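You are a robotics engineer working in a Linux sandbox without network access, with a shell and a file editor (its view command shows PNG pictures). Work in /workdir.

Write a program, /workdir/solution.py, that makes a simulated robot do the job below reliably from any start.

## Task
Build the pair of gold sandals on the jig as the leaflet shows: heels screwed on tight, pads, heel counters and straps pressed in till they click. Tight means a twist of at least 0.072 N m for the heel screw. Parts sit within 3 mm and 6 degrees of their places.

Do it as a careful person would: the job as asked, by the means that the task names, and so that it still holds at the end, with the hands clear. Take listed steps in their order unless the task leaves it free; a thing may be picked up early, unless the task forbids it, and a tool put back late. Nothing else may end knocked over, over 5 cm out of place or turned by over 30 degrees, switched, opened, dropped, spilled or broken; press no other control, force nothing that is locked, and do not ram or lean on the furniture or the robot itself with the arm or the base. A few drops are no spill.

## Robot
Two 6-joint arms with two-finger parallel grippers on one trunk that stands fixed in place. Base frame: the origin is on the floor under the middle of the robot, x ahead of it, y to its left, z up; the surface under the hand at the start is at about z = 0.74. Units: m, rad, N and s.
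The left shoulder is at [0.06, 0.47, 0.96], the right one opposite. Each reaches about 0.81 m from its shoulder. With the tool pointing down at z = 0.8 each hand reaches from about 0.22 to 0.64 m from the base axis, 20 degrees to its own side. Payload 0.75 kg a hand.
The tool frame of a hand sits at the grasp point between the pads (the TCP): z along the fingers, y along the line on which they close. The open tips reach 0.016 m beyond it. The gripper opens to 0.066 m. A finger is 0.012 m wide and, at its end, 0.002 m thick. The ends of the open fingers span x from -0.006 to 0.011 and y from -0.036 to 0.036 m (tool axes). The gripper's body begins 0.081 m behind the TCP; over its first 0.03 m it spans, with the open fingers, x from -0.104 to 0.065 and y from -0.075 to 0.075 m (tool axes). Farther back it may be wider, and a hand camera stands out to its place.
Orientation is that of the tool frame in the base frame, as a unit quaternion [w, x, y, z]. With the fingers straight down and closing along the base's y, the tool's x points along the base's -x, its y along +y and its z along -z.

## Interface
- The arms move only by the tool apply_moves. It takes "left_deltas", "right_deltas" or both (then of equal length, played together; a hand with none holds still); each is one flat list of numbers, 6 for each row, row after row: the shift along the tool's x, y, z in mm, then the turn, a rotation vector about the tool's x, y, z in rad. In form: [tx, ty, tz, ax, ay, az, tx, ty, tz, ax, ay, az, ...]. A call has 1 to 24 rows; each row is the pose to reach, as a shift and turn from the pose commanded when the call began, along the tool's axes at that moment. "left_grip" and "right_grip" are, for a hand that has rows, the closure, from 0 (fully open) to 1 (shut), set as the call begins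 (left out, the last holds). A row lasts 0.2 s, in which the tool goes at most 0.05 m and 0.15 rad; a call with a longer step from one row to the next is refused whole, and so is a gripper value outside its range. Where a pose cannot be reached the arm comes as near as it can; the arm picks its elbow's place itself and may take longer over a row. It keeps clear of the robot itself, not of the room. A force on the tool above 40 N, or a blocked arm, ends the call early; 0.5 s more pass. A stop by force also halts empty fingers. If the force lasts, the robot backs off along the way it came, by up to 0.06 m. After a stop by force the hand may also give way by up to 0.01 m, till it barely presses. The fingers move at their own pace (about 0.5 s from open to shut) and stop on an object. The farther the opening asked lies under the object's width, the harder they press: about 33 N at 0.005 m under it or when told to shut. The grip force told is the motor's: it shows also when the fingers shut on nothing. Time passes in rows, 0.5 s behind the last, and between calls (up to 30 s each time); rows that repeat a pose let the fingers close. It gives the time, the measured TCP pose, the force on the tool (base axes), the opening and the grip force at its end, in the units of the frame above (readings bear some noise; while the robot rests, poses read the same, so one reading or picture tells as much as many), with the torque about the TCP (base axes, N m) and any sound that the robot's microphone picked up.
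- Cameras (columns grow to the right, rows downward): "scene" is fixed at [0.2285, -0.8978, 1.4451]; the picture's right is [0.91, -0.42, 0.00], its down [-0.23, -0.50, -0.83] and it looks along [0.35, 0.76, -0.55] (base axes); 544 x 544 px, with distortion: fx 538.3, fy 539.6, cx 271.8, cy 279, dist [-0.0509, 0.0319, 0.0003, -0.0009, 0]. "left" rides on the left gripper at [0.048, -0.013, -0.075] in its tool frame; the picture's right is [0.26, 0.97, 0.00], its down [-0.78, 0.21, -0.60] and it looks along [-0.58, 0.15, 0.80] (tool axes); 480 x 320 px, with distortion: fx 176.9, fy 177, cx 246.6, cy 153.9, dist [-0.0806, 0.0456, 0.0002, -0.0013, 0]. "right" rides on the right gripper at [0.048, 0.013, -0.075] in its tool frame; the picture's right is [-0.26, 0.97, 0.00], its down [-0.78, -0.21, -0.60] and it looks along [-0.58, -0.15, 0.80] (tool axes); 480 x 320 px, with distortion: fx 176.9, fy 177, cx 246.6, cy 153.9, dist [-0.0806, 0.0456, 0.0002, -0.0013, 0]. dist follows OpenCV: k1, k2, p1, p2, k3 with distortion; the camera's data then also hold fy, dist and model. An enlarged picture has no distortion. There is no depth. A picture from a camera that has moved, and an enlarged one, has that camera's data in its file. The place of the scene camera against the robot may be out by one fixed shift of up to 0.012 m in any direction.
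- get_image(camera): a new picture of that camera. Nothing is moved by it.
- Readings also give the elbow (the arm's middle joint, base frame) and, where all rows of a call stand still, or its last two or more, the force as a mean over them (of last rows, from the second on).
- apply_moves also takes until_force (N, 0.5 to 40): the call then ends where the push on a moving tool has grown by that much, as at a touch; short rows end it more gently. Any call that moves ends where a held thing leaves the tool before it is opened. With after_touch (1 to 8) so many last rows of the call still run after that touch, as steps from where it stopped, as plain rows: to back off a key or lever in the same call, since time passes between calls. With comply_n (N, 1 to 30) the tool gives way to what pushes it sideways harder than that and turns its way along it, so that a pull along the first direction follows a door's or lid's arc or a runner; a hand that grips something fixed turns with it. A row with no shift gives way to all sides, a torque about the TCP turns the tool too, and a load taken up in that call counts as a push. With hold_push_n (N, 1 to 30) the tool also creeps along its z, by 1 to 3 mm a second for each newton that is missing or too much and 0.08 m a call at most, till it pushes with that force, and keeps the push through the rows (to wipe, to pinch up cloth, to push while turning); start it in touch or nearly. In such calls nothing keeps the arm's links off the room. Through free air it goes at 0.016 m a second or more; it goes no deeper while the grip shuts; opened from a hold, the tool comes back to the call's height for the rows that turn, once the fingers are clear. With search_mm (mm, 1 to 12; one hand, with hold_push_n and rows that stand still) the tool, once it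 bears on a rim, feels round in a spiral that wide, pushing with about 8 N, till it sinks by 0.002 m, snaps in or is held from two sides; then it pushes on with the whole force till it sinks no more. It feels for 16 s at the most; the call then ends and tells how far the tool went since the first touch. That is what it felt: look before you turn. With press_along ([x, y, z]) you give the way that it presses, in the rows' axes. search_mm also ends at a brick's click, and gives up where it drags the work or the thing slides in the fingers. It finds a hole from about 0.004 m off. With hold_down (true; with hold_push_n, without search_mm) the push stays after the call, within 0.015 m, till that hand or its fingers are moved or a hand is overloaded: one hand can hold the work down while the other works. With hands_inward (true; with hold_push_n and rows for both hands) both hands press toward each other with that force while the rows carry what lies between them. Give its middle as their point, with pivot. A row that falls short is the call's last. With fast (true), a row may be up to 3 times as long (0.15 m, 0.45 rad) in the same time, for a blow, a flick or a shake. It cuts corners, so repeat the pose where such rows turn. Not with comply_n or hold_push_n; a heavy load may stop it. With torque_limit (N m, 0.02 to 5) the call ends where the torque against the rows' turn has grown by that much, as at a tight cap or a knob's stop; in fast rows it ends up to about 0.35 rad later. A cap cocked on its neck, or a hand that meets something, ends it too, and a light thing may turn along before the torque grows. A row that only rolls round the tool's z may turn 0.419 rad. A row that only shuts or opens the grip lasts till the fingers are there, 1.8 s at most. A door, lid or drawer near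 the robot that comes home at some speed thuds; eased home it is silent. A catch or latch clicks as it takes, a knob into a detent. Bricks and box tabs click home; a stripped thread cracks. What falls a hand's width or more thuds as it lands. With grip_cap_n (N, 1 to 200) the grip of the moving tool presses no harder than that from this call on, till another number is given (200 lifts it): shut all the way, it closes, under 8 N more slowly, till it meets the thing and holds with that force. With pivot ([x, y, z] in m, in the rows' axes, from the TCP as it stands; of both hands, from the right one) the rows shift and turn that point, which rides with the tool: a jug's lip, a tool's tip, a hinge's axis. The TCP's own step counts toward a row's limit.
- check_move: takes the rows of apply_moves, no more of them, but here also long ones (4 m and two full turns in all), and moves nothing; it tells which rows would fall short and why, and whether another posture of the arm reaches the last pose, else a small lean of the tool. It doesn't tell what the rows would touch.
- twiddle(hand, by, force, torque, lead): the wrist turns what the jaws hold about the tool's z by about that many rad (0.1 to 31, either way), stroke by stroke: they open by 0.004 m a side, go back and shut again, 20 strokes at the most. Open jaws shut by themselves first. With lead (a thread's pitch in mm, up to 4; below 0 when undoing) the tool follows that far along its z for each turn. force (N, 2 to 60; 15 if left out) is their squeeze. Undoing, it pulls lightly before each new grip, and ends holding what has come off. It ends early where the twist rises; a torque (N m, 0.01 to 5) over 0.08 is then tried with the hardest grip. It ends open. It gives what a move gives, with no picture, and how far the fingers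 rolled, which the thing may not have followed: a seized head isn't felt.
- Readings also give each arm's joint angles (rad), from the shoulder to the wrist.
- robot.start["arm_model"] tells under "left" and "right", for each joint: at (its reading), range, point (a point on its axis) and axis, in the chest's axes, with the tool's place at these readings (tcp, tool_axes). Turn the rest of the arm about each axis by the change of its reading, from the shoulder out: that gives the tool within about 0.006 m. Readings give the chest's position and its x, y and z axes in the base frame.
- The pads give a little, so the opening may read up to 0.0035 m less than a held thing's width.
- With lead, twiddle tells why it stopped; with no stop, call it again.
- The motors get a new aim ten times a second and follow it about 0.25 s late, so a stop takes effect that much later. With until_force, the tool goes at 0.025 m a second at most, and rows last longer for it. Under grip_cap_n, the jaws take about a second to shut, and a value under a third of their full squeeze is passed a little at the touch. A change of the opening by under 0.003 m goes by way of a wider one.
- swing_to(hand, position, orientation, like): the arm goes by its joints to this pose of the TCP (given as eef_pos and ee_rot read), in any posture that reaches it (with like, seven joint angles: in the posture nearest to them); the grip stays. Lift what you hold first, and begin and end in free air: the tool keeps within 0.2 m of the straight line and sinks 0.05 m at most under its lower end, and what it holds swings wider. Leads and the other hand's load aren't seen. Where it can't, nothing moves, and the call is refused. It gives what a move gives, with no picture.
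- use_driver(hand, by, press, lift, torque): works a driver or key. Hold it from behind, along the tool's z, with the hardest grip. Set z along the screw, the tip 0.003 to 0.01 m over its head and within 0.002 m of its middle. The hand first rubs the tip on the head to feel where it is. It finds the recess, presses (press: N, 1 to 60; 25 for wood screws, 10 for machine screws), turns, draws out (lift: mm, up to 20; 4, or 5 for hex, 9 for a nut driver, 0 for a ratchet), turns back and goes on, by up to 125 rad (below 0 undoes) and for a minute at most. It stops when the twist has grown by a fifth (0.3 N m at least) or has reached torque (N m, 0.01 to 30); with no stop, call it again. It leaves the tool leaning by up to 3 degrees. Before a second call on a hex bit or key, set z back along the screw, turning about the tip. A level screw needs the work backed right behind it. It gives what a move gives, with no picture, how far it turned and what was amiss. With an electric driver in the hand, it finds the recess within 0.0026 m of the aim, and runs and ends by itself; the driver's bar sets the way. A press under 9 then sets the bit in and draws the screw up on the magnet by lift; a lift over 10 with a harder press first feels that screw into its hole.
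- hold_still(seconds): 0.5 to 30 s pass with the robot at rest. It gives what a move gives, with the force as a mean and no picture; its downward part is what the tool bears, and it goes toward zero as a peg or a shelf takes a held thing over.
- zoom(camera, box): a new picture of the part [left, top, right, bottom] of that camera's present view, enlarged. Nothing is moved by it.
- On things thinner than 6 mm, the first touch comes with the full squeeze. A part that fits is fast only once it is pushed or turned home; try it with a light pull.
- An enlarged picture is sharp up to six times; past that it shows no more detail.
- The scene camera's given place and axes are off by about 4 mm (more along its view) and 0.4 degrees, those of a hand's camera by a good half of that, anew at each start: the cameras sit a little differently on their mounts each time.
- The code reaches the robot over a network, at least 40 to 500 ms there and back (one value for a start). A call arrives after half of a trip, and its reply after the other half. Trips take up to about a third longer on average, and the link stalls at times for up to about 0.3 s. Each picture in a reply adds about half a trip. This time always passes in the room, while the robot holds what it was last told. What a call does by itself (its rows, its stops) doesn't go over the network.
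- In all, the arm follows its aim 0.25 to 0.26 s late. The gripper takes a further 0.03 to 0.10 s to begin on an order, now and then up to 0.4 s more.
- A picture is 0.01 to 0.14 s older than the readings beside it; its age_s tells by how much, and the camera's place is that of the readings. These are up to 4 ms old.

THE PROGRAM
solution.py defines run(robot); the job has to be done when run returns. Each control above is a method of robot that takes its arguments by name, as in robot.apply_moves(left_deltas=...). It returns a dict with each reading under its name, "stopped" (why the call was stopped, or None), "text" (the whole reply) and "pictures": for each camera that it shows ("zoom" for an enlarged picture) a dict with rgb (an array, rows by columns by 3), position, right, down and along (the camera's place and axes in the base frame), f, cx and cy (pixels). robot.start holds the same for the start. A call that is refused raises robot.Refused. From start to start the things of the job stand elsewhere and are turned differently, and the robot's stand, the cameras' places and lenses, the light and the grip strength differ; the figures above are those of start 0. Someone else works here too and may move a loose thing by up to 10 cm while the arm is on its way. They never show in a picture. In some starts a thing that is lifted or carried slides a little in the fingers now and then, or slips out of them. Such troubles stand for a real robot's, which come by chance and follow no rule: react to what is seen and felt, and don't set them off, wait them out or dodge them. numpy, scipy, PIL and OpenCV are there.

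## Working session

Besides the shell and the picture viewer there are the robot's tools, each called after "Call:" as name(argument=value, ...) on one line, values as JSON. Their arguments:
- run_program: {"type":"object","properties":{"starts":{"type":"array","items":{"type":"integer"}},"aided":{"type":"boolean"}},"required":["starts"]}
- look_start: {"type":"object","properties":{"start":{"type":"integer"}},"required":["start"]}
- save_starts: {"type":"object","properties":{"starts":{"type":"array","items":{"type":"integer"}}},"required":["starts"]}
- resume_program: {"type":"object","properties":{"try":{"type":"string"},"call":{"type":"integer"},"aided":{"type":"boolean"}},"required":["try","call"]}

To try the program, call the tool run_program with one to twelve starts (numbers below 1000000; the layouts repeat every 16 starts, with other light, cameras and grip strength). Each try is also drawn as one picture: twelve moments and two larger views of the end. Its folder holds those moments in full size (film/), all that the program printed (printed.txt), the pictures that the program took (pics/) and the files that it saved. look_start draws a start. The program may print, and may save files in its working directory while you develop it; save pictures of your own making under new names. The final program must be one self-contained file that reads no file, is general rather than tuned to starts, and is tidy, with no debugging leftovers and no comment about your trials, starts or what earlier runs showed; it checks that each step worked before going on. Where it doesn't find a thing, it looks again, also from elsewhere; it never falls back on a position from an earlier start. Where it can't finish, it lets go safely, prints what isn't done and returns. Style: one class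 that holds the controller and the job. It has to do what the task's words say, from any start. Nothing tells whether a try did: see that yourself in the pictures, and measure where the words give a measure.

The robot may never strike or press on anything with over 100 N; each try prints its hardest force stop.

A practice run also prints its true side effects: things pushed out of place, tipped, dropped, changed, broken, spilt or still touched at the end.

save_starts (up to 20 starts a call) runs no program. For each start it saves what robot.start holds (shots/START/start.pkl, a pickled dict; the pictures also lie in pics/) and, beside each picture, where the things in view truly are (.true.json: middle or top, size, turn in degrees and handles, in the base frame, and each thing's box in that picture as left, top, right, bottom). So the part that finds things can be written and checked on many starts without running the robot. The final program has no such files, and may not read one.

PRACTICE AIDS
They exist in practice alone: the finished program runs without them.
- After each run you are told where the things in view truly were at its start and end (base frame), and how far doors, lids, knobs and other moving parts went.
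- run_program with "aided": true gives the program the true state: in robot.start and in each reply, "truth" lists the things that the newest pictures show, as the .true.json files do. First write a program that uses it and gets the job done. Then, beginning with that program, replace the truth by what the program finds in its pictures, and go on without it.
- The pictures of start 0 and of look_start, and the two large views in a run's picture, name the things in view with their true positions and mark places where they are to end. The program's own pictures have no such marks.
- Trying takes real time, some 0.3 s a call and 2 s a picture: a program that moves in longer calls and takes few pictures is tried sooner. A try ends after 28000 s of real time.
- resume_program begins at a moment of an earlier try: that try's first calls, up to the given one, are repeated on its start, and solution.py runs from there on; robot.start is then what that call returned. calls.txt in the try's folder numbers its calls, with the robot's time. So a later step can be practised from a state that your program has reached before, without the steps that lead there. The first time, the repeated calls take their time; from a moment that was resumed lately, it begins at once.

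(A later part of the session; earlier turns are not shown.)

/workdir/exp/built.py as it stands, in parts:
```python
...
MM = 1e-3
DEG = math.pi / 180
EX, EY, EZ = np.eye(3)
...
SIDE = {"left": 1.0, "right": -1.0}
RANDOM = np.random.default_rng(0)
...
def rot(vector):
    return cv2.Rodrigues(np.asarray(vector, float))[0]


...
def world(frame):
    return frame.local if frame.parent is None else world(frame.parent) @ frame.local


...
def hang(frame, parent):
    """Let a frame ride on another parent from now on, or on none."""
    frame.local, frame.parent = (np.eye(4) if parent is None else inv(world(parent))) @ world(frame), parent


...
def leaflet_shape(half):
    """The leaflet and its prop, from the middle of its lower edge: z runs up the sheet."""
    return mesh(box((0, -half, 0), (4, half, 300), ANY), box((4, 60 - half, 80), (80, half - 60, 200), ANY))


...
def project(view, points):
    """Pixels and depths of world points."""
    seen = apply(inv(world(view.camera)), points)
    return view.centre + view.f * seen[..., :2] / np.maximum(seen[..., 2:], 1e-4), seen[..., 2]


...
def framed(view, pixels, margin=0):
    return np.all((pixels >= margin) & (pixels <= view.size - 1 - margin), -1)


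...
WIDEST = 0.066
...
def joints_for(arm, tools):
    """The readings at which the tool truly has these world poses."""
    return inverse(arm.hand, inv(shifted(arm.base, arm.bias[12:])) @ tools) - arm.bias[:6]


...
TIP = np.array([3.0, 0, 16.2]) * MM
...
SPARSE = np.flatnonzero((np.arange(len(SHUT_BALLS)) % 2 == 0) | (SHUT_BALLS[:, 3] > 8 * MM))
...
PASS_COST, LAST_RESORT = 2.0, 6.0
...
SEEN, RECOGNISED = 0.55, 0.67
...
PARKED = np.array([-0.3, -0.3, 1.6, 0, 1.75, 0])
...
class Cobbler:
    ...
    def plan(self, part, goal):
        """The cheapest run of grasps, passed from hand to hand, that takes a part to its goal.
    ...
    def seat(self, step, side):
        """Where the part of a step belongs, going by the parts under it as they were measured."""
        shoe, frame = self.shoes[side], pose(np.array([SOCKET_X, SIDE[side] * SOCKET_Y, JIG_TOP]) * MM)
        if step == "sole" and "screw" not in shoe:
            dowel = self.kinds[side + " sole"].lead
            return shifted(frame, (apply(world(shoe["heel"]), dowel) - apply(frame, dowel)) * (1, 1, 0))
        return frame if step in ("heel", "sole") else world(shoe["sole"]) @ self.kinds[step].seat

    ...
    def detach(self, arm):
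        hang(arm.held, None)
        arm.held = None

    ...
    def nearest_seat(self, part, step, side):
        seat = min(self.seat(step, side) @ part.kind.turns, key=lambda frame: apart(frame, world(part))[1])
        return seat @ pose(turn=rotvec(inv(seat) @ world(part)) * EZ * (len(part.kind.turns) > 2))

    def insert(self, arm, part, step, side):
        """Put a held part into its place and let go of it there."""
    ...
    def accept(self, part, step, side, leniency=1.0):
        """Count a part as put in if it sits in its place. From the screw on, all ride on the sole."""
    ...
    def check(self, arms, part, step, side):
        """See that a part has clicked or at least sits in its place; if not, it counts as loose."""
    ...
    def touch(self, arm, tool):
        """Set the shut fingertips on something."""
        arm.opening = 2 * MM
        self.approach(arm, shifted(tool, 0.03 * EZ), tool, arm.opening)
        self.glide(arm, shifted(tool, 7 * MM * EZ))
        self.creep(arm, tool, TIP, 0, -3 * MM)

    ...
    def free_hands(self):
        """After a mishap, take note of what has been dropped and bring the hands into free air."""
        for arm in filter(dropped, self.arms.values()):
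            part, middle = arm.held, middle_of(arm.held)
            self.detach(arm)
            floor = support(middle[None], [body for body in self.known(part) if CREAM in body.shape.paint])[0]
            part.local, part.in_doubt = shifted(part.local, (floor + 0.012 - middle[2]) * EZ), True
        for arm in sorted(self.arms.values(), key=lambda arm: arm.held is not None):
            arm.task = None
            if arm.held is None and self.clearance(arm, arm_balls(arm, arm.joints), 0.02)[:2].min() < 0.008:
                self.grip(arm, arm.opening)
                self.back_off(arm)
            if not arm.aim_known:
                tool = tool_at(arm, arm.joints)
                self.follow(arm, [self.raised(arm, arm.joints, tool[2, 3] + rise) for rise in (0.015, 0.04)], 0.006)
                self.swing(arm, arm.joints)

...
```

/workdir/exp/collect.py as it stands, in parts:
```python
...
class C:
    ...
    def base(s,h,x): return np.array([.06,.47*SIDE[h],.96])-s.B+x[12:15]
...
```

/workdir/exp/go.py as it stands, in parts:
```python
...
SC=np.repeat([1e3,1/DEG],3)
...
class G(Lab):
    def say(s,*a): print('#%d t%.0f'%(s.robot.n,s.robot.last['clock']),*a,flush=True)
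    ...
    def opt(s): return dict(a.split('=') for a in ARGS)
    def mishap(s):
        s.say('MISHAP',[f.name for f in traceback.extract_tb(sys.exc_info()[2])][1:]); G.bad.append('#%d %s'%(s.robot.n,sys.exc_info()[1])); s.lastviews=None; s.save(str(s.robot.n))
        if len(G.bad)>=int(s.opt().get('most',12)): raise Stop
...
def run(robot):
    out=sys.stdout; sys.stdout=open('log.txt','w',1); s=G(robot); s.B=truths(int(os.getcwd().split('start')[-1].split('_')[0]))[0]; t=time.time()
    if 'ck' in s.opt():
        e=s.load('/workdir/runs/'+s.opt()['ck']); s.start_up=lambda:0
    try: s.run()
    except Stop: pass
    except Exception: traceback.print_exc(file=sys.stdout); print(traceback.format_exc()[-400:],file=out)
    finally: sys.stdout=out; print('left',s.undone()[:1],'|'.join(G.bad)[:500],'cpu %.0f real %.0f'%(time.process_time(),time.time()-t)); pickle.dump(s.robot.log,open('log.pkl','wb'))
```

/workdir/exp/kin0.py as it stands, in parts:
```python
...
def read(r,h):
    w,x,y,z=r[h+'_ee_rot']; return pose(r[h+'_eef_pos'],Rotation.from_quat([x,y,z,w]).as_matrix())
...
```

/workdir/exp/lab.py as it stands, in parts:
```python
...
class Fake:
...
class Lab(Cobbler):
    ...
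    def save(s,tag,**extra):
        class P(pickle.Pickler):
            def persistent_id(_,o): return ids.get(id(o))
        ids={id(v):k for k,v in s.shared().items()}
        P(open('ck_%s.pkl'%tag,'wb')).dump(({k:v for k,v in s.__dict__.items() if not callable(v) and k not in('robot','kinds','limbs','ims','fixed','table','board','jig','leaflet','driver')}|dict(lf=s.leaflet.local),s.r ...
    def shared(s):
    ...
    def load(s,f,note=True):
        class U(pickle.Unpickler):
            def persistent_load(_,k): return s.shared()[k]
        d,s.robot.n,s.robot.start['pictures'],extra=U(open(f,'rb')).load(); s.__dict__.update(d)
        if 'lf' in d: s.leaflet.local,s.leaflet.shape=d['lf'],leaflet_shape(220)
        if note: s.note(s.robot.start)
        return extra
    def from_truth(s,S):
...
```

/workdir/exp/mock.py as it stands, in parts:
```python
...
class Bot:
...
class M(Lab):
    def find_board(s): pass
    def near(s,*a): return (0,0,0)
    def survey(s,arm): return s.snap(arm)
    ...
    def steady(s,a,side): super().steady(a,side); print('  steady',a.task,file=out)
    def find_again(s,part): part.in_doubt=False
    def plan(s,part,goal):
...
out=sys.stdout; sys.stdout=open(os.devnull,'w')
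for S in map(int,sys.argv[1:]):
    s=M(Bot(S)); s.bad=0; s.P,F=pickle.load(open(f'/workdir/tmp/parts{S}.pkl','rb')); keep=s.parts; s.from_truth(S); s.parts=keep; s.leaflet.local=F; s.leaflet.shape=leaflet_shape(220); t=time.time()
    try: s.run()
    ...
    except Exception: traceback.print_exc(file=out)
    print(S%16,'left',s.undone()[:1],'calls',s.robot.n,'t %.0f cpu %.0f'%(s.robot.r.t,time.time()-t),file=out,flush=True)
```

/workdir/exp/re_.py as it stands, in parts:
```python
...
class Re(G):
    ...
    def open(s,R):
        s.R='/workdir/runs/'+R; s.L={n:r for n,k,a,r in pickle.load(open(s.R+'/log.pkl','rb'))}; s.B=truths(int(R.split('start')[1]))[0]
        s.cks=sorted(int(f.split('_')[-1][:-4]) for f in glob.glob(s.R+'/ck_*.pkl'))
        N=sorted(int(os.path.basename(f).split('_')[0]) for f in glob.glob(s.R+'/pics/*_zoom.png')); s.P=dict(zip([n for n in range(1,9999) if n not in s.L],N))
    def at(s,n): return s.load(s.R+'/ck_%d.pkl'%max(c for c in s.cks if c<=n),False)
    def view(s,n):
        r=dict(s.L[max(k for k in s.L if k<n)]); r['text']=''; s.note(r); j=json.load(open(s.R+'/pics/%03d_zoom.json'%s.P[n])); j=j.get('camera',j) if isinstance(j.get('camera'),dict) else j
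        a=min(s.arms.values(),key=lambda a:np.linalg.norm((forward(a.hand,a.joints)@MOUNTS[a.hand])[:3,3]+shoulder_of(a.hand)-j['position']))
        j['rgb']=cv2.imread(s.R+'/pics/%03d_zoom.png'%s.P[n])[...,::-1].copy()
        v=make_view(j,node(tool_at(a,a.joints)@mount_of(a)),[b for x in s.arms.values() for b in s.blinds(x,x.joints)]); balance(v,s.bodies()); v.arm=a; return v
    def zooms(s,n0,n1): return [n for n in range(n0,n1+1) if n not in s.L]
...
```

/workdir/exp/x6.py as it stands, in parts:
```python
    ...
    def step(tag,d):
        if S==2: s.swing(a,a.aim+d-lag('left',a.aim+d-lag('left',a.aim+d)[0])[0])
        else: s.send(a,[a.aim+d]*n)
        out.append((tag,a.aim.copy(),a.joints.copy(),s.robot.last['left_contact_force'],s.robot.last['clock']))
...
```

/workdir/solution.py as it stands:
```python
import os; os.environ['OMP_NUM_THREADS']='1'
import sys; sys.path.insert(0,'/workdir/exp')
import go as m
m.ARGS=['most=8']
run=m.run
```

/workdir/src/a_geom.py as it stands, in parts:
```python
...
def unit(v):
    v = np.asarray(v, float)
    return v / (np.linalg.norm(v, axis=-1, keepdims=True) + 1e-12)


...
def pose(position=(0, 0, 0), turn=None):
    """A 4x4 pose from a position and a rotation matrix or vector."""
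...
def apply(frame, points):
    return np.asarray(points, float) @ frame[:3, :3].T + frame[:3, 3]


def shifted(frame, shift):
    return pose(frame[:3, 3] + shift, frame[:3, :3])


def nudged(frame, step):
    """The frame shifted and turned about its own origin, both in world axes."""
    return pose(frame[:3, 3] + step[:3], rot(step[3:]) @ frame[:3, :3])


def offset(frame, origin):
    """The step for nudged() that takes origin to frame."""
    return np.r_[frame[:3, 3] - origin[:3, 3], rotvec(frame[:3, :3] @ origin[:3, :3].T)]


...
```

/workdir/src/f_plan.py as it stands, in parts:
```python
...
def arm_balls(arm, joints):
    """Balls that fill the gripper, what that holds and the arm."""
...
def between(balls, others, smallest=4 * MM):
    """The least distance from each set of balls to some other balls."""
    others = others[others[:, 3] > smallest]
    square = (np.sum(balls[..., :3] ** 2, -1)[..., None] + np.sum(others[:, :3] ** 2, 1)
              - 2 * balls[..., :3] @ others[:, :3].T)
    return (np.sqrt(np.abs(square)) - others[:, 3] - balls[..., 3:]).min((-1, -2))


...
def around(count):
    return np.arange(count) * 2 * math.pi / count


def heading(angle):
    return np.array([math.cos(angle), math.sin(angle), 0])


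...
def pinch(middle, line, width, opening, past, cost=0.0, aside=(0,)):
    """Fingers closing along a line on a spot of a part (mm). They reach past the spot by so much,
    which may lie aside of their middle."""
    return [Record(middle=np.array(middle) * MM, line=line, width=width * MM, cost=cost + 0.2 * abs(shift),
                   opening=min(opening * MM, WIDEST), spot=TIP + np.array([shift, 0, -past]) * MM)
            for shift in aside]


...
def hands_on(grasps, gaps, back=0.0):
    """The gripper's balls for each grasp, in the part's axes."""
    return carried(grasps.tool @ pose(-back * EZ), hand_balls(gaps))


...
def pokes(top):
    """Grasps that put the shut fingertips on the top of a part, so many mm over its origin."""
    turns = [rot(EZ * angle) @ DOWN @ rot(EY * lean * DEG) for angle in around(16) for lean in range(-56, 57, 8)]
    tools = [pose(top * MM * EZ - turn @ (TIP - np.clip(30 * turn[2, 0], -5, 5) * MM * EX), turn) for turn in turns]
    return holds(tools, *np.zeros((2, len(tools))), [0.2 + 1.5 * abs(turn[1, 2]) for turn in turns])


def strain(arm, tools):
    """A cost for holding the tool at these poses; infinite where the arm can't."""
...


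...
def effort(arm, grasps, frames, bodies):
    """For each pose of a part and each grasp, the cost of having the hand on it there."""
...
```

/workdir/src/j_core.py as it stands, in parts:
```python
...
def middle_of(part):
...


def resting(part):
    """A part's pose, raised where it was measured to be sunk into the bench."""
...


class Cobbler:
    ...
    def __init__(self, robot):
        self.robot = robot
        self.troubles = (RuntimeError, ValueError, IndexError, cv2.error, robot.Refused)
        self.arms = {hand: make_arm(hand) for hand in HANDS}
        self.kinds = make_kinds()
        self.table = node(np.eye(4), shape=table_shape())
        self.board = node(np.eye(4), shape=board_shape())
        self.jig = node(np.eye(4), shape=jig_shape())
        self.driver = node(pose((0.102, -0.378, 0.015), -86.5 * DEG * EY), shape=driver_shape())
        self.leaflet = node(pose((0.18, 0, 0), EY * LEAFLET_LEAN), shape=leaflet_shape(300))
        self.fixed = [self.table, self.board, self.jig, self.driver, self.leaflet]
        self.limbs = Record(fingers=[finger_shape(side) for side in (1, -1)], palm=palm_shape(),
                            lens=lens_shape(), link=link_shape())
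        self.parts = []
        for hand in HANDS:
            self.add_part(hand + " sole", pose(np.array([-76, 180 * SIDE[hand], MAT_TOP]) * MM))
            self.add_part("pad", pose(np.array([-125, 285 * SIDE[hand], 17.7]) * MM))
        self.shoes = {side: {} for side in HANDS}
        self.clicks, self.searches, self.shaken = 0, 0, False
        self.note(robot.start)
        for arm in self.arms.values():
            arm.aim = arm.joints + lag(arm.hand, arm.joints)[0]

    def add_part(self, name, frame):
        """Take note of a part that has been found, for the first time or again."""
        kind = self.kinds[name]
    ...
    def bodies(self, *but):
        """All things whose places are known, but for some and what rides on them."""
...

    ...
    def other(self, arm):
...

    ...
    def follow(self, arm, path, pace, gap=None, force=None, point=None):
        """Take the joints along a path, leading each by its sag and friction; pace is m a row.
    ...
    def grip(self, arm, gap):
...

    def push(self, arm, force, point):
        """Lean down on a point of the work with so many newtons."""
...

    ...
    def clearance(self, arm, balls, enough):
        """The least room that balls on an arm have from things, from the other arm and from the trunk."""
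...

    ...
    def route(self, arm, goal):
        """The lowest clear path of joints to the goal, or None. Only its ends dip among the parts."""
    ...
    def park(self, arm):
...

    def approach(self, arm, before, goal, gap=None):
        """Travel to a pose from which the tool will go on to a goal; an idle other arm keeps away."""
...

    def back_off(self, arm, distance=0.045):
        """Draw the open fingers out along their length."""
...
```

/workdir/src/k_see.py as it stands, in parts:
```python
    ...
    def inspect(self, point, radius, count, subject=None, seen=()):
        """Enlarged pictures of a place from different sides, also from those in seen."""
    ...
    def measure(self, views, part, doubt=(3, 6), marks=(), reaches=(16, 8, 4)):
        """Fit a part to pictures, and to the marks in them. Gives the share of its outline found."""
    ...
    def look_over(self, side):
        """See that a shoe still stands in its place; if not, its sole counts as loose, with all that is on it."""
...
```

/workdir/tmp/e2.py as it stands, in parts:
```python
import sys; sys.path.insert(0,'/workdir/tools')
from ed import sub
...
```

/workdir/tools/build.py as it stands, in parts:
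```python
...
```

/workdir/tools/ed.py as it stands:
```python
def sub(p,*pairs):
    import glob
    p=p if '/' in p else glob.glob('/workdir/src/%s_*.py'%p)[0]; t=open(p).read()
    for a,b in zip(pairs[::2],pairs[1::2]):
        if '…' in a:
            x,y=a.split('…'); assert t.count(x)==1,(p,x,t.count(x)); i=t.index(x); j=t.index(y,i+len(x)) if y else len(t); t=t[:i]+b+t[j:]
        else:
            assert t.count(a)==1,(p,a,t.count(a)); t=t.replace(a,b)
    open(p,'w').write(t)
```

```bash
cd /workdir; cat tmp/m1.txt | tail -5; cat > tmp/e3.py <<'EOF'
import sys; sys.path.insert(0,'/workdir/tools')
from ed import sub
sub('m','''        for arm in filter(dropped, self.arms.values()):
            part, middle''','''        for arm in self.arms.values():
            if arm.held is not None and arm.held.fast:
                self.detach(arm)
        for arm in filter(dropped, self.arms.values()):
            part, middle''')
sub('/workdir/exp/lab.py',"        if 'lf' in d:","        for p in s.parts: p.lost=getattr(p,'lost',False)\n        for a in s.arms.values(): a.task=getattr(a,'task',None)\n        if 'lf' in d:",
"if not callable(v) and k not in('robot',","if not callable(v) and k not in('troubles','robot',")
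EOF
python tmp/e3.py; python tools/build.py; cat > exp/lo.py <<'EOF'
# look_over on recorded whole pictures
from re_ import *
for R in sys.argv[1:]:
    r=Re(R); r.say=lambda *a:0; r.pic=lambda *a:0
    N=[]
    for n in r.zooms(900,max(r.L)):
        if n in r.P:
            j=json.load(open(r.R+'/pics/%03d_zoom.json'%r.P[n])); j=j.get('camera',j) if isinstance(j.get('camera'),dict) else j
            if j['f']<330: N.append(n)
    done=0; V={'left':[],'right':[]}; ck=None
    for n in N:
        c=max(c for c in r.cks if c<=n)
        if c!=ck: r.at(n); ck=c; V={'left':[],'right':[]}
        for side,shoe in r.shoes.items():
            if 'screw' not in shoe: continue
            v=r.view(n); sole=shoe['sole']; px,d=project(v,middle_of(sole))
            if v.arm.gap>.06 and framed(v,px,60) and .17<d<.33: V[side].append(v)
            if len(V[side])==2:
                for k in shoe:
                    if k!='sole': hang(shoe[k],sole)
                old=sole.local.copy(); sh=r.measure(V[side],sole,(3,3),[r.jig],(24,14,8,4)); V[side]=[]
                print(R[-2:],n,side,len(shoe),'%.2f'%sh,offset(world(sole),r.seat('sole',side))*SC); sole.local=old; done+=1
        if done>7: break
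EOF
cd exp; timeout 550 python lo.py 058_start33 058_start32 058_start40 058_start43 058_start31 2>&1 | tail -45
```

```text
  plan bow 7.2 l5>r12
  plan bow 11.1 r13>l11>r11
  plan bow 8.8 r13>l11
  plan bow 8.8 r13>l11
0 left [] calls 1462 t 1986 cpu 85
33 1579 right 5 0.83 [-0.  -0.3 -0.4 -0.2  0.  -0.6]
33 1591 right 5 0.82 [-1.4 -0.6  1.  -0.3 -0.1 -0.3]
33 1616 left 6 0.82 [-1.2 -1.2 -0.2 -0.4 -0.2 -0.5]
33 1671 left 6 0.87 [-1.4 -0.5  0.5  0.2 -0.  -0.3]
33 1671 right 5 0.72 [-1.   1.3  0.2  1.6  0.  -0.5]
33 1786 left 6 0.81 [-1.1 -1.2  0.1 -0.6  0.3 -0.4]
33 1792 right 5 0.78 [-1.4 -0.8  0.5 -0.6 -0.1 -0.4]
33 1842 left 6 0.84 [-1.3 -1.1  0.9 -0.1 -0.2  0.1]
33 1842 right 5 0.74 [-1.4  0.4  0.2  0.5 -0.2 -0.4]
31 1095 left 3 0.79 [ -1.   -1.3   0.6  -0.6  -2.  -14.7]
31 1150 left 3 0.82 [ -1.3   0.6   2.1   0.3  -2.3 -15.3]
31 1303 left 3 0.84 [ -1.5  -0.2   1.7  -0.   -2.4 -14.9]
31 1358 left 3 0.81 [ -0.9   0.8   1.7   0.3  -2.4 -15.2]
31 1499 left 3 0.77 [ -1.6   0.3   1.9  -0.1  -2.3 -15.2]
31 1554 left 3 0.80 [ -1.1   0.4   1.9   0.2  -2.4 -15.1]
31 1698 left 3 0.76 [ -0.4  -0.8   0.4  -0.4  -2.3 -15. ]
31 1710 left 3 0.87 [ -1.4   0.3   2.3  -0.3  -2.1 -15. ]
```

```bash
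cd /workdir; cat tmp/m1.txt | tail -12; ps aux | grep mock | head -3; cat > tmp/e4.py <<'EOF'
import sys; sys.path.insert(0,'/workdir/tools')
from ed import sub
sub('k','''        views = self.inspect(middle_of(sole), 0.14, 2, sole)…''','''        for count in (2, 3):
            views = self.inspect(middle_of(sole), 0.14, count, sole)
            sole.in_doubt = self.measure(views, sole, (3, 3), [self.jig], (24, 14, 8, 4)) < SEEN
            if not sole.in_doubt and self.accept(sole, "sole", side, 1.5):
                return
        self.shoes[side].pop("sole").fast = False
''')
sub('/workdir/exp/mock.py','for S in map(int,sys.argv[1:]):','for S in sys.argv[1:]:\n    S,L=int(S.split(":")[0]),int(S.split(":")[-1])','s.from_truth(S)','s.from_truth(L)','print(S%16','print(L%16',
"    def find_again(s,part)","""    def look_over(s,side):
        if os.environ.get('KICK') in s.shoes[side] and not hasattr(s,'kicked'): s.kicked=1; p=s.shoes[side]['sole']; p.local=nudged(p.local,np.array([0,0,0,0,0,.2*SIDE[side]])); print('  kicked',file=out)
        super().look_over(side)
    def pick(s,a,p,g):
        if hasattr(s,'kicked'): print('  pick',p.kind.name,file=out)
        super().pick(a,p,g)
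    def find_again(s,part)""")
EOF
python tmp/e4.py; python tools/build.py; cd exp; (KICK=bow python mock.py 17 > ../tmp/m2.txt 2>&1 &); KICK=screw timeout 500 python mock.py 16:15; cat ../tmp/m2.txt
```

```text
  lean 0
  lean 2
  plan counter 15.3 r54>l4>r54>l4>r54
  plan counter 8.0 r54>l4
  plan counter 12.0 l54>r4>l54>r4
  plan counter 15.3 r54>l4>r54>l4>r54
  plan counter 13.9 r54>l4>r54>l4>r54
  plan counter 10.3 l4>r54>l4>r54
  plan counter 7.4 r54>l4>r54
  plan bow 7.4 l11>r12
  plan bow 7.4 l11>r12
5 left [] calls 1546 t 2211 cpu 136
agent    13304  0.0  0.0   4320  2608 ?        S    05:09   0:00 grep mock
  lean 0
  kicked
  pick right sole
  pick screw
  lean 8
 MISHAP ('screw', ['left']) no clear way for the left arm ['advance', 'tighten', 'steady', 'steady', 'touch', 'approach', 'travel']
  lean 8
 MISHAP ('screw', ['left']) no clear way for the left arm ['advance', 'tighten', 'steady', 'steady', 'touch', 'approach', 'travel']
  lean 8
 MISHAP ('screw', ['left']) no clear way for the left arm ['advance', 'tighten', 'steady', 'steady', 'touch', 'approach', 'travel']
15 left [('screw', ['left'])] calls 840 t 1133 cpu 31
```

```bash
cd /workdir/exp; cat ../tmp/m2.txt; cat > st.py <<'EOF'
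import sys; sys.argv=sys.argv[:1]
from mock import *
sys.stdout=out
class N(M):
    def steady(s,arm,side):
        s.save('/../../tmp/steady'.replace('/../../tmp/','')); raise KeyError
S,L=16,15
s=N(Bot(S)); s.bad=0; s.P,F=pickle.load(open(f'/workdir/tmp/parts{S}.pkl','rb')); keep=s.parts; s.from_truth(L); s.parts=keep; s.leaflet.local=F; s.leaflet.shape=leaflet_shape(220)
if not os.path.exists('ck_steady.pkl'):
    sys.stdout=open(os.devnull,'w')
    try: s.run()
    except KeyError: pass
    sys.stdout=out
s.load('ck_steady.pkl',False); arm=s.arms['left']; other=s.arms['right']; np.set_printoptions(precision=2,suppress=True)
print(arm.joints,other.joints,s.clearance(arm,arm_balls(arm,arm.joints),.03)*1e3, s.route(arm,PARKED) is not None)
sole, ways = s.shoes['left']["sole"], pokes(TOE_TOP)
frames = world(sole) @ [pose(x * MM * EX) for x in (140, 165)]
cost = (ways.cost + effort(arm, ways, frames, s.bodies(sole))).ravel()
tools, there = (frames[:, None] @ ways.tool).reshape(-1, 4, 4), arm_balls(other, other.joints)
R=[]
for k in np.flatnonzero(cost<6):
    c=[between(arm_balls(arm, joints_for(arm, t)), there)*1e3 for t in (tools[k],shifted(tools[k],.03*EZ))]
    R.append((cost[k]+.1*max(50-c[0],0),cost[k],*c,k))
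for r in sorted(R)[:12]: k=r[-1]; print(np.array(r),tools[k][:3,2],joints_for(arm,tools[k]),s.route(arm,joints_for(arm,shifted(tools[k],.03*EZ))) is not None)
EOF
python st.py
```

```text
  lean 0
  lean 8
[ 0.33  0.78  1.31  1.14  1.34 -0.56] [ 0.86  1.03  0.65  0.    1.32 -1.7 ] [ 30.    32.45 266.8 ] True
[ 4.68  3.49 38.15 21.5  88.  ] [ 0.28 -0.69 -0.67] [0.6  1.21 0.71 0.77 0.63 2.06] False
[  6.03   3.28  22.56  11.   195.  ] [ 0.32 -0.77 -0.56] [ 0.58  1.18  0.83  1.14  0.54 -1.44] False
[  8.48   2.58  -9.02 -20.58 211.  ] [ 0.52 -0.53 -0.67] [ 0.7   1.11  0.89  0.21  0.31 -0.26] False
[  8.55   3.6    0.45  -9.89 343.  ] [ 0.52 -0.53 -0.67] [0.67 1.2  0.72 0.22 0.4  2.86] False
[ 10.42   3.17 -22.48 -49.51 465.  ] [ 0.77 -0.32 -0.56] [ 0.79  1.21  0.77 -0.98  0.39  1.18] False
[ 10.71   2.92 -27.9  -31.36 212.  ] [ 0.45 -0.45 -0.77] [ 0.7   1.2   0.65  0.09  0.61 -0.14] False
[ 11.62   2.27 -43.5  -66.9  226.  ] [ 0.69 -0.28 -0.67] [ 0.8   1.16  0.79 -0.67  0.49  0.9 ] False
```

```bash
cd /workdir; cat tmp/m2.txt; cat > tmp/e5.py <<'EOF'
import sys; sys.path.insert(0,'/workdir/tools')
from ed import sub
sub('m','''    def touch(self, arm, tool):
        """Set the shut fingertips on something."""''','''    def touch(self, arm, tool, distance=0.03):
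        """Set the shut fingertips on something, coming along the fingers from a distance."""''',
'self.approach(arm, shifted(tool, 0.03 * EZ), tool, arm.opening)','self.approach(arm, shifted(tool, 7 * MM * EZ) @ pose(-distance * EZ), tool, arm.opening)',
'''        if cost.min() < LAST_RESORT:…    def screw_hole''','''        tool = tools[cost.argmin()]
        before = joints_for(arm, shifted(tool, 7 * MM * EZ) @ pose(-0.07 * EZ))
        if cost.min() < LAST_RESORT and self.route(arm, before) is None:
            self.park(arm)
        if cost.min() < LAST_RESORT and self.route(arm, before) is not None:
            self.touch(arm, tool, 0.07)
            self.push(arm, 6, apply(tool, TIP))
            arm.task = "steadying"

''',
'self.back_off(helper)','self.back_off(helper, 0.08)')
EOF
python tmp/e5.py; python tools/build.py; cd exp; cat >> st.py <<'EOF'
t=tools[sorted(R)[0][-1]]
for d in (.04,.07,.1,.13):
    q=joints_for(arm,shifted(t,7*MM*EZ)@pose(-d*EZ)); a=s.route(arm,q) is not None; keep=arm.joints; arm.joints=PARKED; print(d,q,s.clearance(arm,arm_balls(arm,q),.03)*1e3,a,s.route(arm,q) is not None); arm.joints=keep
EOF
python st.py | tail -4
```

```text
0.04 [0.57 1.02 0.98 0.87 0.59 1.93] [ 25.28  20.4  310.19] True True
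0.07 [0.54 0.91 1.13 0.92 0.58 1.85] [ 30.    20.75 301.68] True True
0.1 [0.52 0.81 1.25 0.96 0.59 1.79] [ 30.    21.54 293.17] True True
0.13 [0.49 0.72 1.35 0.98 0.6  1.75] [ 30.    20.42 284.66] True True
```

```bash
cd /workdir/exp; rm ck_steady.pkl; pkill -f mock.py; KICK=bow python mock.py 17 > ../tmp/m2.txt 2>&1 & cd /workdir/exp; timeout 500 python mock.py 16:15; wait; cat ../tmp/m2.txt
```

```text
  lean 0
  lean 8
  steady steadying
  plan bow inf 
  plan bow inf 
  plan bow inf 
  plan bow inf 
  plan bow inf 
 MISHAP ('bow', ['left', 'right']) no way to bring the bow to its place ['advance', 'fetch']
  plan bow inf 
  plan bow inf 
  plan bow inf 
  plan bow inf 
  plan bow inf 
 MISHAP ('bow', ['left', 'right']) no way to bring the bow to its place ['advance', 'fetch']
  plan bow inf 
  plan bow inf 
  plan bow inf 
  plan bow inf 
  plan bow inf 
 MISHAP ('bow', ['left', 'right']) no way to bring the bow to its place ['advance', 'fetch']
15 left [('bow', ['left', 'right'])] calls 1345 t 1826 cpu 79
  plan heel 7.8 l43>r37>l43
  lean 0
  lean 0
  kicked
  pick left sole
1 left [] calls 1420 t 1927 cpu 99
```

```bash
cd /workdir/exp; timeout 500 python drops.py 120 1 > ../tmp/d1.txt 2>&1 & cd /workdir/exp; timeout 500 python drops.py 50 2 screw > ../tmp/d2.txt 2>&1; wait; wc -l ../tmp/d?.txt; grep inf ../tmp/d1.txt ../tmp/d2.txt; awk '{print $(NF-3)}' ../tmp/d2.txt | sort -n | tr '\n' ' '
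```

```text
  120 ../tmp/d1.txt
   50 ../tmp/d2.txt
  170 total
../tmp/d1.txt:sole 5 left [94. 47. 38.] [ 0.3 -0.   0.9] inf 0 pick inf
../tmp/d1.txt:screw 15 left [  8. 236.  13.] [ 1.  -0.2  0.1] inf 1 pick 0.6
../tmp/d1.txt:screw 6 left [-0. 23. 21.] [-1.  -0.2  0.1] inf 0 pick inf
../tmp/d1.txt:sole 0 left [78.  8. 28.] [-0.2  0.  -1. ] inf 0 pick inf
../tmp/d1.txt:sole 15 left [71. 45. 28.] [-0.2  0.  -1. ] inf 0 pick inf
../tmp/d1.txt:pad 3 right [-108. -177.   23.] [0.5 0.9 0. ] inf 0 pick inf
../tmp/d1.txt:screw 6 right [-147.  333.   13.] [0.5 0.8 0.1] inf 1 pick 0.7
../tmp/d1.txt:pad 6 right [ -19. -312.   23.] [1.  0.1 0. ] inf 0 pick inf
../tmp/d1.txt:screw 7 left [-97. 322.  13.] [-0.2 -1.   0.1] inf 1 pick 7.7
../tmp/d2.txt:screw 3 right [ 33. 154.  13.] [-0.2 -1.   0.1] inf 1 pick 0.8
../tmp/d2.txt:screw 11 right [-38.  75.  21.] [-0.2  1.   0.1] inf 0 pick inf
../tmp/d2.txt:screw 0 left [-142.   79.   13.] [-1.   0.2  0.1] inf 1 pick 0.6
../tmp/d2.txt:screw 15 right [-105.  174.   13.] [-0.5 -0.8  0.1] inf 1 pick 8.3
../tmp/d2.txt:screw 1 right [ 81. 313.  13.] [ 0.2 -1.   0.1] inf 1 pick 1.2
../tmp/d2.txt:screw 8 right [129.   5.  21.] [ 1.  -0.2  0.1] inf 0 pick inf
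../tmp/d2.txt:screw 10 right [-14. 339.  13.] [-0.5  0.8  0.1] inf 1 pick 8.4
../tmp/d2.txt:screw 7 left [-75. 370.  13.] [-0.8  0.5  0.1] inf 1 pick 1.1
../tmp/d2.txt:screw 0 left [-80.   4.  21.] [-0.2 -1.   0.1] inf 0 pick inf
../tmp/d2.txt:screw 0 right [-114.  164.   13.] [-1.  -0.2  0.1] inf 1 pick 1.1
../tmp/d2.txt:screw 4 right [136.  93.  21.] [-1.  -0.2  0.1] inf 1 pick 2.9
../tmp/d2.txt:screw 15 left [ 87. 174.  13.] [ 0.8 -0.5  0.1] inf 1 pick 2.4
../tmp/d2.txt:screw 6 right [-127.  163.   13.] [ 0.5 -0.8  0.1] inf 1 pick 0.5
../tmp/d2.txt:screw 0 left [-12.  27.  21.] [-0.5  0.8  0.1] inf 0 pick inf
../tmp/d2.txt:screw 15 left [-21.  90.  21.] [-0.5  0.8  0.1] inf 0 pick inf
../tmp/d2.txt:screw 15 right [-87.  21.  21.] [0.2 1.  0.1] inf 0 pick inf
inf inf inf inf inf inf inf inf inf inf inf inf inf inf inf inf 0.1 1.7 2.8 2.8 2.8 2.8 2.9 3.0 3.0 3.0 3.1 3.1 3.1 3.2 3.3 3.5 3.9 4.1 4.2 5.2 5.2 5.3 5.3 5.4 5.4 6.5 9.5 9.9 10.2 10.3 10.6 11.5 13.1 13.6 
```

```bash
cd /workdir; python - <<'EOF'
import sys; sys.path.insert(0,'/workdir/tools')
from ed import sub
sub('f','''            found += pinch(-11 * EZ, heading(angle), 4.8, 14, 3, 0.5)
''','''            found += pinch(-11 * EZ, heading(angle), 4.8, 14, 3, 0.5) + pinch(-12.5 * EZ, heading(angle), 4.8, 14, 1.7, 1.5)
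''')
EOF
python tools/build.py; cd exp; timeout 500 python drops.py 50 2 screw > ../tmp/d2.txt 2>&1;  grep inf ../tmp/d2.txt; awk '{print $(NF-3)}' ../tmp/d2.txt | sort -n | tr '\n' ' '
```

```text
screw 3 right [ 33. 154.  13.] [-0.2 -1.   0.1] inf 1 pick 0.8
screw 11 right [-38.  75.  21.] [-0.2  1.   0.1] inf 0 pick inf
screw 0 left [-142.   79.   13.] [-1.   0.2  0.1] inf 1 pick 0.6
screw 15 right [-105.  174.   13.] [-0.5 -0.8  0.1] inf 1 pick 8.1
screw 1 right [ 81. 313.  13.] [ 0.2 -1.   0.1] inf 1 pick 1.2
screw 8 right [129.   5.  21.] [ 1.  -0.2  0.1] inf 0 pick inf
screw 10 right [-14. 339.  13.] [-0.5  0.8  0.1] inf 1 pick 7.8
screw 7 left [-75. 370.  13.] [-0.8  0.5  0.1] inf 1 pick 1.1
screw 0 left [-80.   4.  21.] [-0.2 -1.   0.1] inf 0 pick inf
screw 0 right [-114.  164.   13.] [-1.  -0.2  0.1] inf 1 pick 1.1
screw 4 right [136.  93.  21.] [-1.  -0.2  0.1] inf 1 pick 2.9
screw 15 left [ 87. 174.  13.] [ 0.8 -0.5  0.1] inf 1 pick 2.4
screw 6 right [-127.  163.   13.] [ 0.5 -0.8  0.1] inf 1 pick 0.5
screw 0 left [-12.  27.  21.] [-0.5  0.8  0.1] inf 0 pick inf
screw 15 left [-21.  90.  21.] [-0.5  0.8  0.1] inf 0 pick inf
screw 15 right [-87.  21.  21.] [0.2 1.  0.1] inf 0 pick inf
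inf inf inf inf inf inf inf inf inf inf inf inf inf inf inf inf 0.1 1.7 2.8 2.8 2.8 2.8 2.9 3.0 3.0 3.0 3.1 3.1 3.1 3.2 3.3 3.5 3.9 4.1 4.2 5.2 5.2 5.3 5.3 5.4 5.4 6.5 9.5 9.9 10.2 10.3 10.6 11.5 13.1 13.6 
```

```bash
cd /workdir/exp; cat > sc.py <<'EOF'
from lab import *
np.set_printoptions(precision=2,suppress=True)
s=Lab(Fake(0)); s.from_truth(3); s.parts=[]; k=s.kinds['screw']; g=k.grasps; print(len(g))
for yaw in around(8):
    s.parts=[]; p=s.add_part('screw',pose((.033,.154,.0135),rot(EZ*yaw)@rot(EY*82.4*DEG))); G=pose((-.076,-.055,.017))@k.seat
    c,run=s.plan(p,G); a=s.arms['left']; pk=g.cost+effort(a,g,resting(p)[None],s.bodies(p)); o=[]
    for w in (g.width>.008,g.width<.008):
        ok=w&(pk<6); o.append((ok.sum(),(w&(pk<99)).sum(),np.sort(g.tool[ok,2,2])[[0,-1]] if ok.any() else 0))
    print('%.1f %.1f'%(yaw,c),[(x.hand[0],int(h.width[0]*1e3),h.tool[0,2,2].round(1)) for x,h,f in run],o)
for tz in (-.7,-.4,0,.4):
  for cost in (0,.74):
    for i in np.flatnonzero((g.width>.008)&(abs(g.tool[:,2,2]-tz)<.1)&(abs(g.cost-cost)<.01))[:4:1]:
        there=hands_on(g[[i]],g.opening[[i]])[0,SPARSE]*(1,1,1,1.3); j=np.flatnonzero((g.width<.008)&(g.tool[:,:3,2]@g.tool[i,:3,2]<.5)); cl=np.concatenate([between(hands_on(g[x],g.opening[x])[:,SPARSE]*(1,1,1,1.3),there,0) for x in np.array_split(j,8)]); b=j[cl.argmax()]
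        print(tz,cost,'%.1f'%(cl.max()*1e3),g.tool[b,2,2].round(2),g.cost[b],end=' | ')
    print()
EOF
python sc.py | sed 's/np.float64//g; s/np.int64//g; s/array//g'
```

```text
2809Traceback (most recent call last):
  File "/workdir/exp/sc.py", line 8, in <module>
    ok=w&(pk<6); o.append((ok.sum(),(w&(pk<99)).sum(),np.sort(g.tool[ok,2,2])[[0,-1]] if ok.any() else 0))
                                                              ~~~~~~^^^^^^^^
IndexError: too many indices for array: array is 3-dimensional, but 4 were indexed
```

```bash
cd /workdir/exp; sed -i 's/s.bodies(p)); o=/s.bodies(p))[0]; o=/' sc.py; python sc.py | sed 's/np.float64//g; s/np.int64//g; s/array//g'
```

```text
2809
0.0 13.8 [('l', 4, (0.4)), ('r', 9, (-1.0))] [((17), (30), ([-0.2 ,  0.38])), ((3), (12), ([-0.2,  0. ]))]
0.8 3.5 [('l', 9, (-0.4))] [((21), (47), ([-0.38,  0.2 ])), ((4), (13), ([-0.2,  0. ]))]
1.6 2.3 [('l', 9, (-0.7))] [((24), (51), ([-0.83,  0.  ])), ((4), (14), ([-0.38, -0.2 ]))]
2.4 2.2 [('l', 9, (-0.4))] [((15), (34), ([-0.56, -0.2 ])), ((2), (10), ([-0.38, -0.2 ]))]
3.1 2.3 [('l', 9, (-0.4))] [((22), (40), ([-0.56,  0.  ])), ((4), (12), ([-0.38, -0.2 ]))]
3.9 3.5 [('l', 9, (-0.4))] [((21), (48), ([-0.56,  0.  ])), ((4), (12), ([-0.38, -0.2 ]))]
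4.7 5.3 [('l', 9, (-0.4))] [((22), (48), ([-0.38,  0.56])), ((3), (16), ([-0.2,  0. ]))]
5.5 14.4 [('l', 4, (0.4)), ('r', 9, (-1.0))] [((12), (28), ([0.  , 0.38])), ((1), (6), ([0., 0.]))]
-0.7 0 11.6 1.0 1.5 | -0.7 0 11.5 1.0 1.5 | -0.7 0 11.5 1.0 1.5 | -0.7 0 11.6 1.0 1.5 | 
-0.7 0.74 8.4 1.0 1.5 | -0.7 0.74 12.6 1.0 1.5 | -0.7 0.74 12.6 1.0 1.5 | -0.7 0.74 8.4 1.0 1.5 | 
-0.4 0 11.3 1.0 1.5 | -0.4 0 10.5 1.0 1.5 | -0.4 0 10.5 1.0 1.5 | -0.4 0 11.3 1.0 1.5 | 
-0.4 0.74 7.8 1.0 1.5 | -0.4 0.74 11.7 0.98 1.5 | -0.4 0.74 11.7 0.98 1.5 | -0.4 0.74 7.8 1.0 1.5 | 
0 0 8.8 1.0 1.5 | 0 0 8.3 0.92 1.5 | 0 0 8.3 0.92 1.5 | 0 0 8.8 1.0 1.5 | 
0 0.74 5.4 1.0 1.5 | 0 0.74 8.8 0.98 1.5 | 0 0.74 8.8 0.98 1.5 | 0 0.74 5.4 1.0 1.5 | 
0.4 0 3.8 0.83 1.5 | 0.4 0 4.7 0.92 1.5 | 0.4 0 4.7 0.92 1.5 | 0.4 0 3.8 0.83 1.5 | 
0.4 0.74 4.8 0.83 1.5 | 0.4 0.74 1.3 0.83 1.5 | 0.4 0.74 1.3 0.83 1.5 | 0.4 0.74 4.8 0.83 1.5 | 
```

```bash
cd /workdir; python - <<'EOF'
import sys; sys.path.insert(0,'/workdir/tools')
from ed import sub
sub('f',' + pinch(-12.5 * EZ, heading(angle), 4.8, 14, 1.7, 1.5)','')
sub('m','''as upright as can be."""''','''upright or with its top towards the arm."""''',
'''        cost = strain(arm, frames @ grasp.tool[0]) - frames[:, 2, 2] + 0.3 * RANDOM.random(len(frames))
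''','''        wanted = unit(arm.base[:3, 3] - frames[:, :3, 3])
        cost = (strain(arm, frames @ grasp.tool[0]) - 0.7 * np.sum(frames[:, :3, 2] * wanted, 1)
                - (frames[:, 2, 2] > 0.999) + 0.3 * RANDOM.random(len(frames)))
''')
EOF
python tools/build.py; for d in runs/05[3-8]_*; do [ -f $d/log.txt ] && awk -v d=${d#runs/} '/STEP/{st=$4} /left the tool/ && /Mishap/{print d, st, "drop"} /Mishap.*not where/{print d, st, "moved"}' $d/log.txt | uniq -c | head -4; done; ls -d runs/05[3-8]_* | wc -l
```

```text
      1 058_start32 heel moved
      1 058_start33 wide drop
      1 058_start39 wide drop
      1 058_start43 wide drop
28
```

```bash
cd /workdir; for d in runs/05[3-8]_*; do [ -f $d/log.txt ] && awk -v d=${d#runs/} '/STEP/{st=$4} /Mishap/{ $1=""; print d, st, substr($0,1,60)}' $d/log.txt | uniq -c | head -3; done | sed 's/  */ /g'; grep -c "left the tool" runs/05[3-8]_*/log.txt | grep -v ":0" | tr '\n' ' '
```

```text
 1 058_start28 screw the screw is not seen where it should be
 1 058_start31 screw the screw is not seen where it should be
 7 058_start31 screw a part is missing: screw
 1 058_start32 heel the heel is not where it was
 1 058_start32 screw the screw does not sit right
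 1 058_start32 screw stopped in row 6 (right hand): the force on the tool passed
 1 058_start33 wide stopped in row 17 (right hand): the held thing left the too
 7 058_start33 wide a part is missing: wide
 1 058_start34 screw the screw is not seen where it should be
 1 058_start34 screw no way to bring the screw to its place
 6 058_start34 screw a part is missing: screw
 1 058_start35 screw the screw is not seen where it should be
 7 058_start35 screw a part is missing: screw
 1 058_start37 screw no way to bring the screw to its place
 1 058_start37 screw a part is missing: screw
 6 058_start37 screw no way to bring the screw to its place
 1 058_start39 screw the screw is not seen where it should be
 1 058_start39 wide stopped in row 2 (left hand): the held thing left the tool;
 1 058_start40 screw the screw is not seen where it should be
 3 058_start40 screw the screw does not go in
 4 058_start40 screw no way to bring the screw to its place
 1 058_start41 heel a part is missing: heel
 1 058_start43 screw the screw is not seen where it should be
 1 058_start43 screw stopped in row 2 (right hand): the force on the tool passed
 1 058_start43 wide stopped in row 7 (left hand): the held thing left the tool;
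runs/058_start33/log.txt:2 runs/058_start39/log.txt:2 runs/058_start43/log.txt:2 
```

```bash
cd /workdir; python - <<'EOF'
import sys; sys.path.insert(0,'/workdir/tools')
from ed import sub
sub('/workdir/exp/go.py','''    def near(''','''    def approach(s,a,before,goal,gap=None):
        k=a.held is not None and a.held.kind.name.split()[-1]
        if k in G.inject and sys._getframe(1).f_code.co_name=='insert':
            f=G.inject.pop(k); path=s.route(a,joints_for(a,before))
            if path is not None:
                s.follow(a,path[:max(int(len(path)*f),1)],.025); s.say('INJECT',k,middle_of(a.held)*1e3); s.grip(a,WIDEST); s.grip(a,0)
        super().approach(a,before,goal,gap)
    def steady(s,a,side):
        if not G.inject.get('nosteady'): super().steady(a,side); s.say('  steady',a.task)
    def look_over(s,side):
        p=s.shoes[side]['sole']; super().look_over(side); s.say('  over',side,offset(world(p),s.seat('sole',side))*SC,p.fast,s.near(p.kind.name,p))
    def snap(s,*a):
        if time.time()-G.t0>float(s.opt().get('real',4400)): s.say('TIMEOUT'); raise Stop
        return super().snap(*a)
    inject={}; t0=time.time()
    def near(''',
"    if 'ck' in s.opt():","    G.inject=eval(open('/workdir/exp/inject.txt').read()).get(int(os.getcwd().split('start')[-1].split('_')[0]),{})\n    if 'ck' in s.opt():",
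"sys.exc_info()[1])); s.lastviews","str(sys.exc_info()[1])[:60])); s.lastviews")
EOF
echo "{63:dict(nosteady=1),49:dict(heel=.5,pad=.7,bow=.6),52:dict(sole=.4,counter=.8,screw=.5),58:dict(screw=.85,wide=.7,pad=.3),61:dict(heel=.8,counter=.4,bow=.9)}" > exp/inject.txt
python tools/build.py go most=9
cd exp; timeout 300 python mock.py 22
```

```text
 MISHAP ('heel', ['left']) the heel does not sit right ['advance', 'insert', 'check']
 MISHAP ('heel', ['left']) the heel does not sit right ['advance', 'insert', 'check']
 MISHAP ('heel', ['left']) the heel does not sit right ['advance', 'insert', 'check']
6 left [('heel', ['left'])] calls 336 t 416 cpu 10
```

```bash
cd /workdir/exp; python - <<'EOF'
t=open('mock.py').read()
t=t.replace("    def find_again(s,part)","""    def check(s,arms,p,step,side):
        w=offset(world(p),s.nearest_seat(p,step,side))/np.repeat([MM,DEG],3)
        if abs(w).max()>1.2: print('  off',step,w.round(1),file=out)
        p.local,p.parent=s.nearest_seat(p,step,side),None; super().check(arms,p,step,side)
    def find_again(s,part)""")
open('mock.py','w').write(t)
EOF
timeout 300 python mock.py 22; cat ../solution.py
```

```text
  off heel [ 0.  -0.  -1.2  0.   0.   0. ]
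  lean 0
  lean 0
  off bow [-0.7  0.4 -1.6  0.1  0.2 -0.1]
6 left [] calls 1386 t 1899 cpu 89
import os; os.environ['OMP_NUM_THREADS']='1'
import sys; sys.path.insert(0,'/workdir/exp')
import go as m
m.ARGS=['most=9']
run=m.run
```

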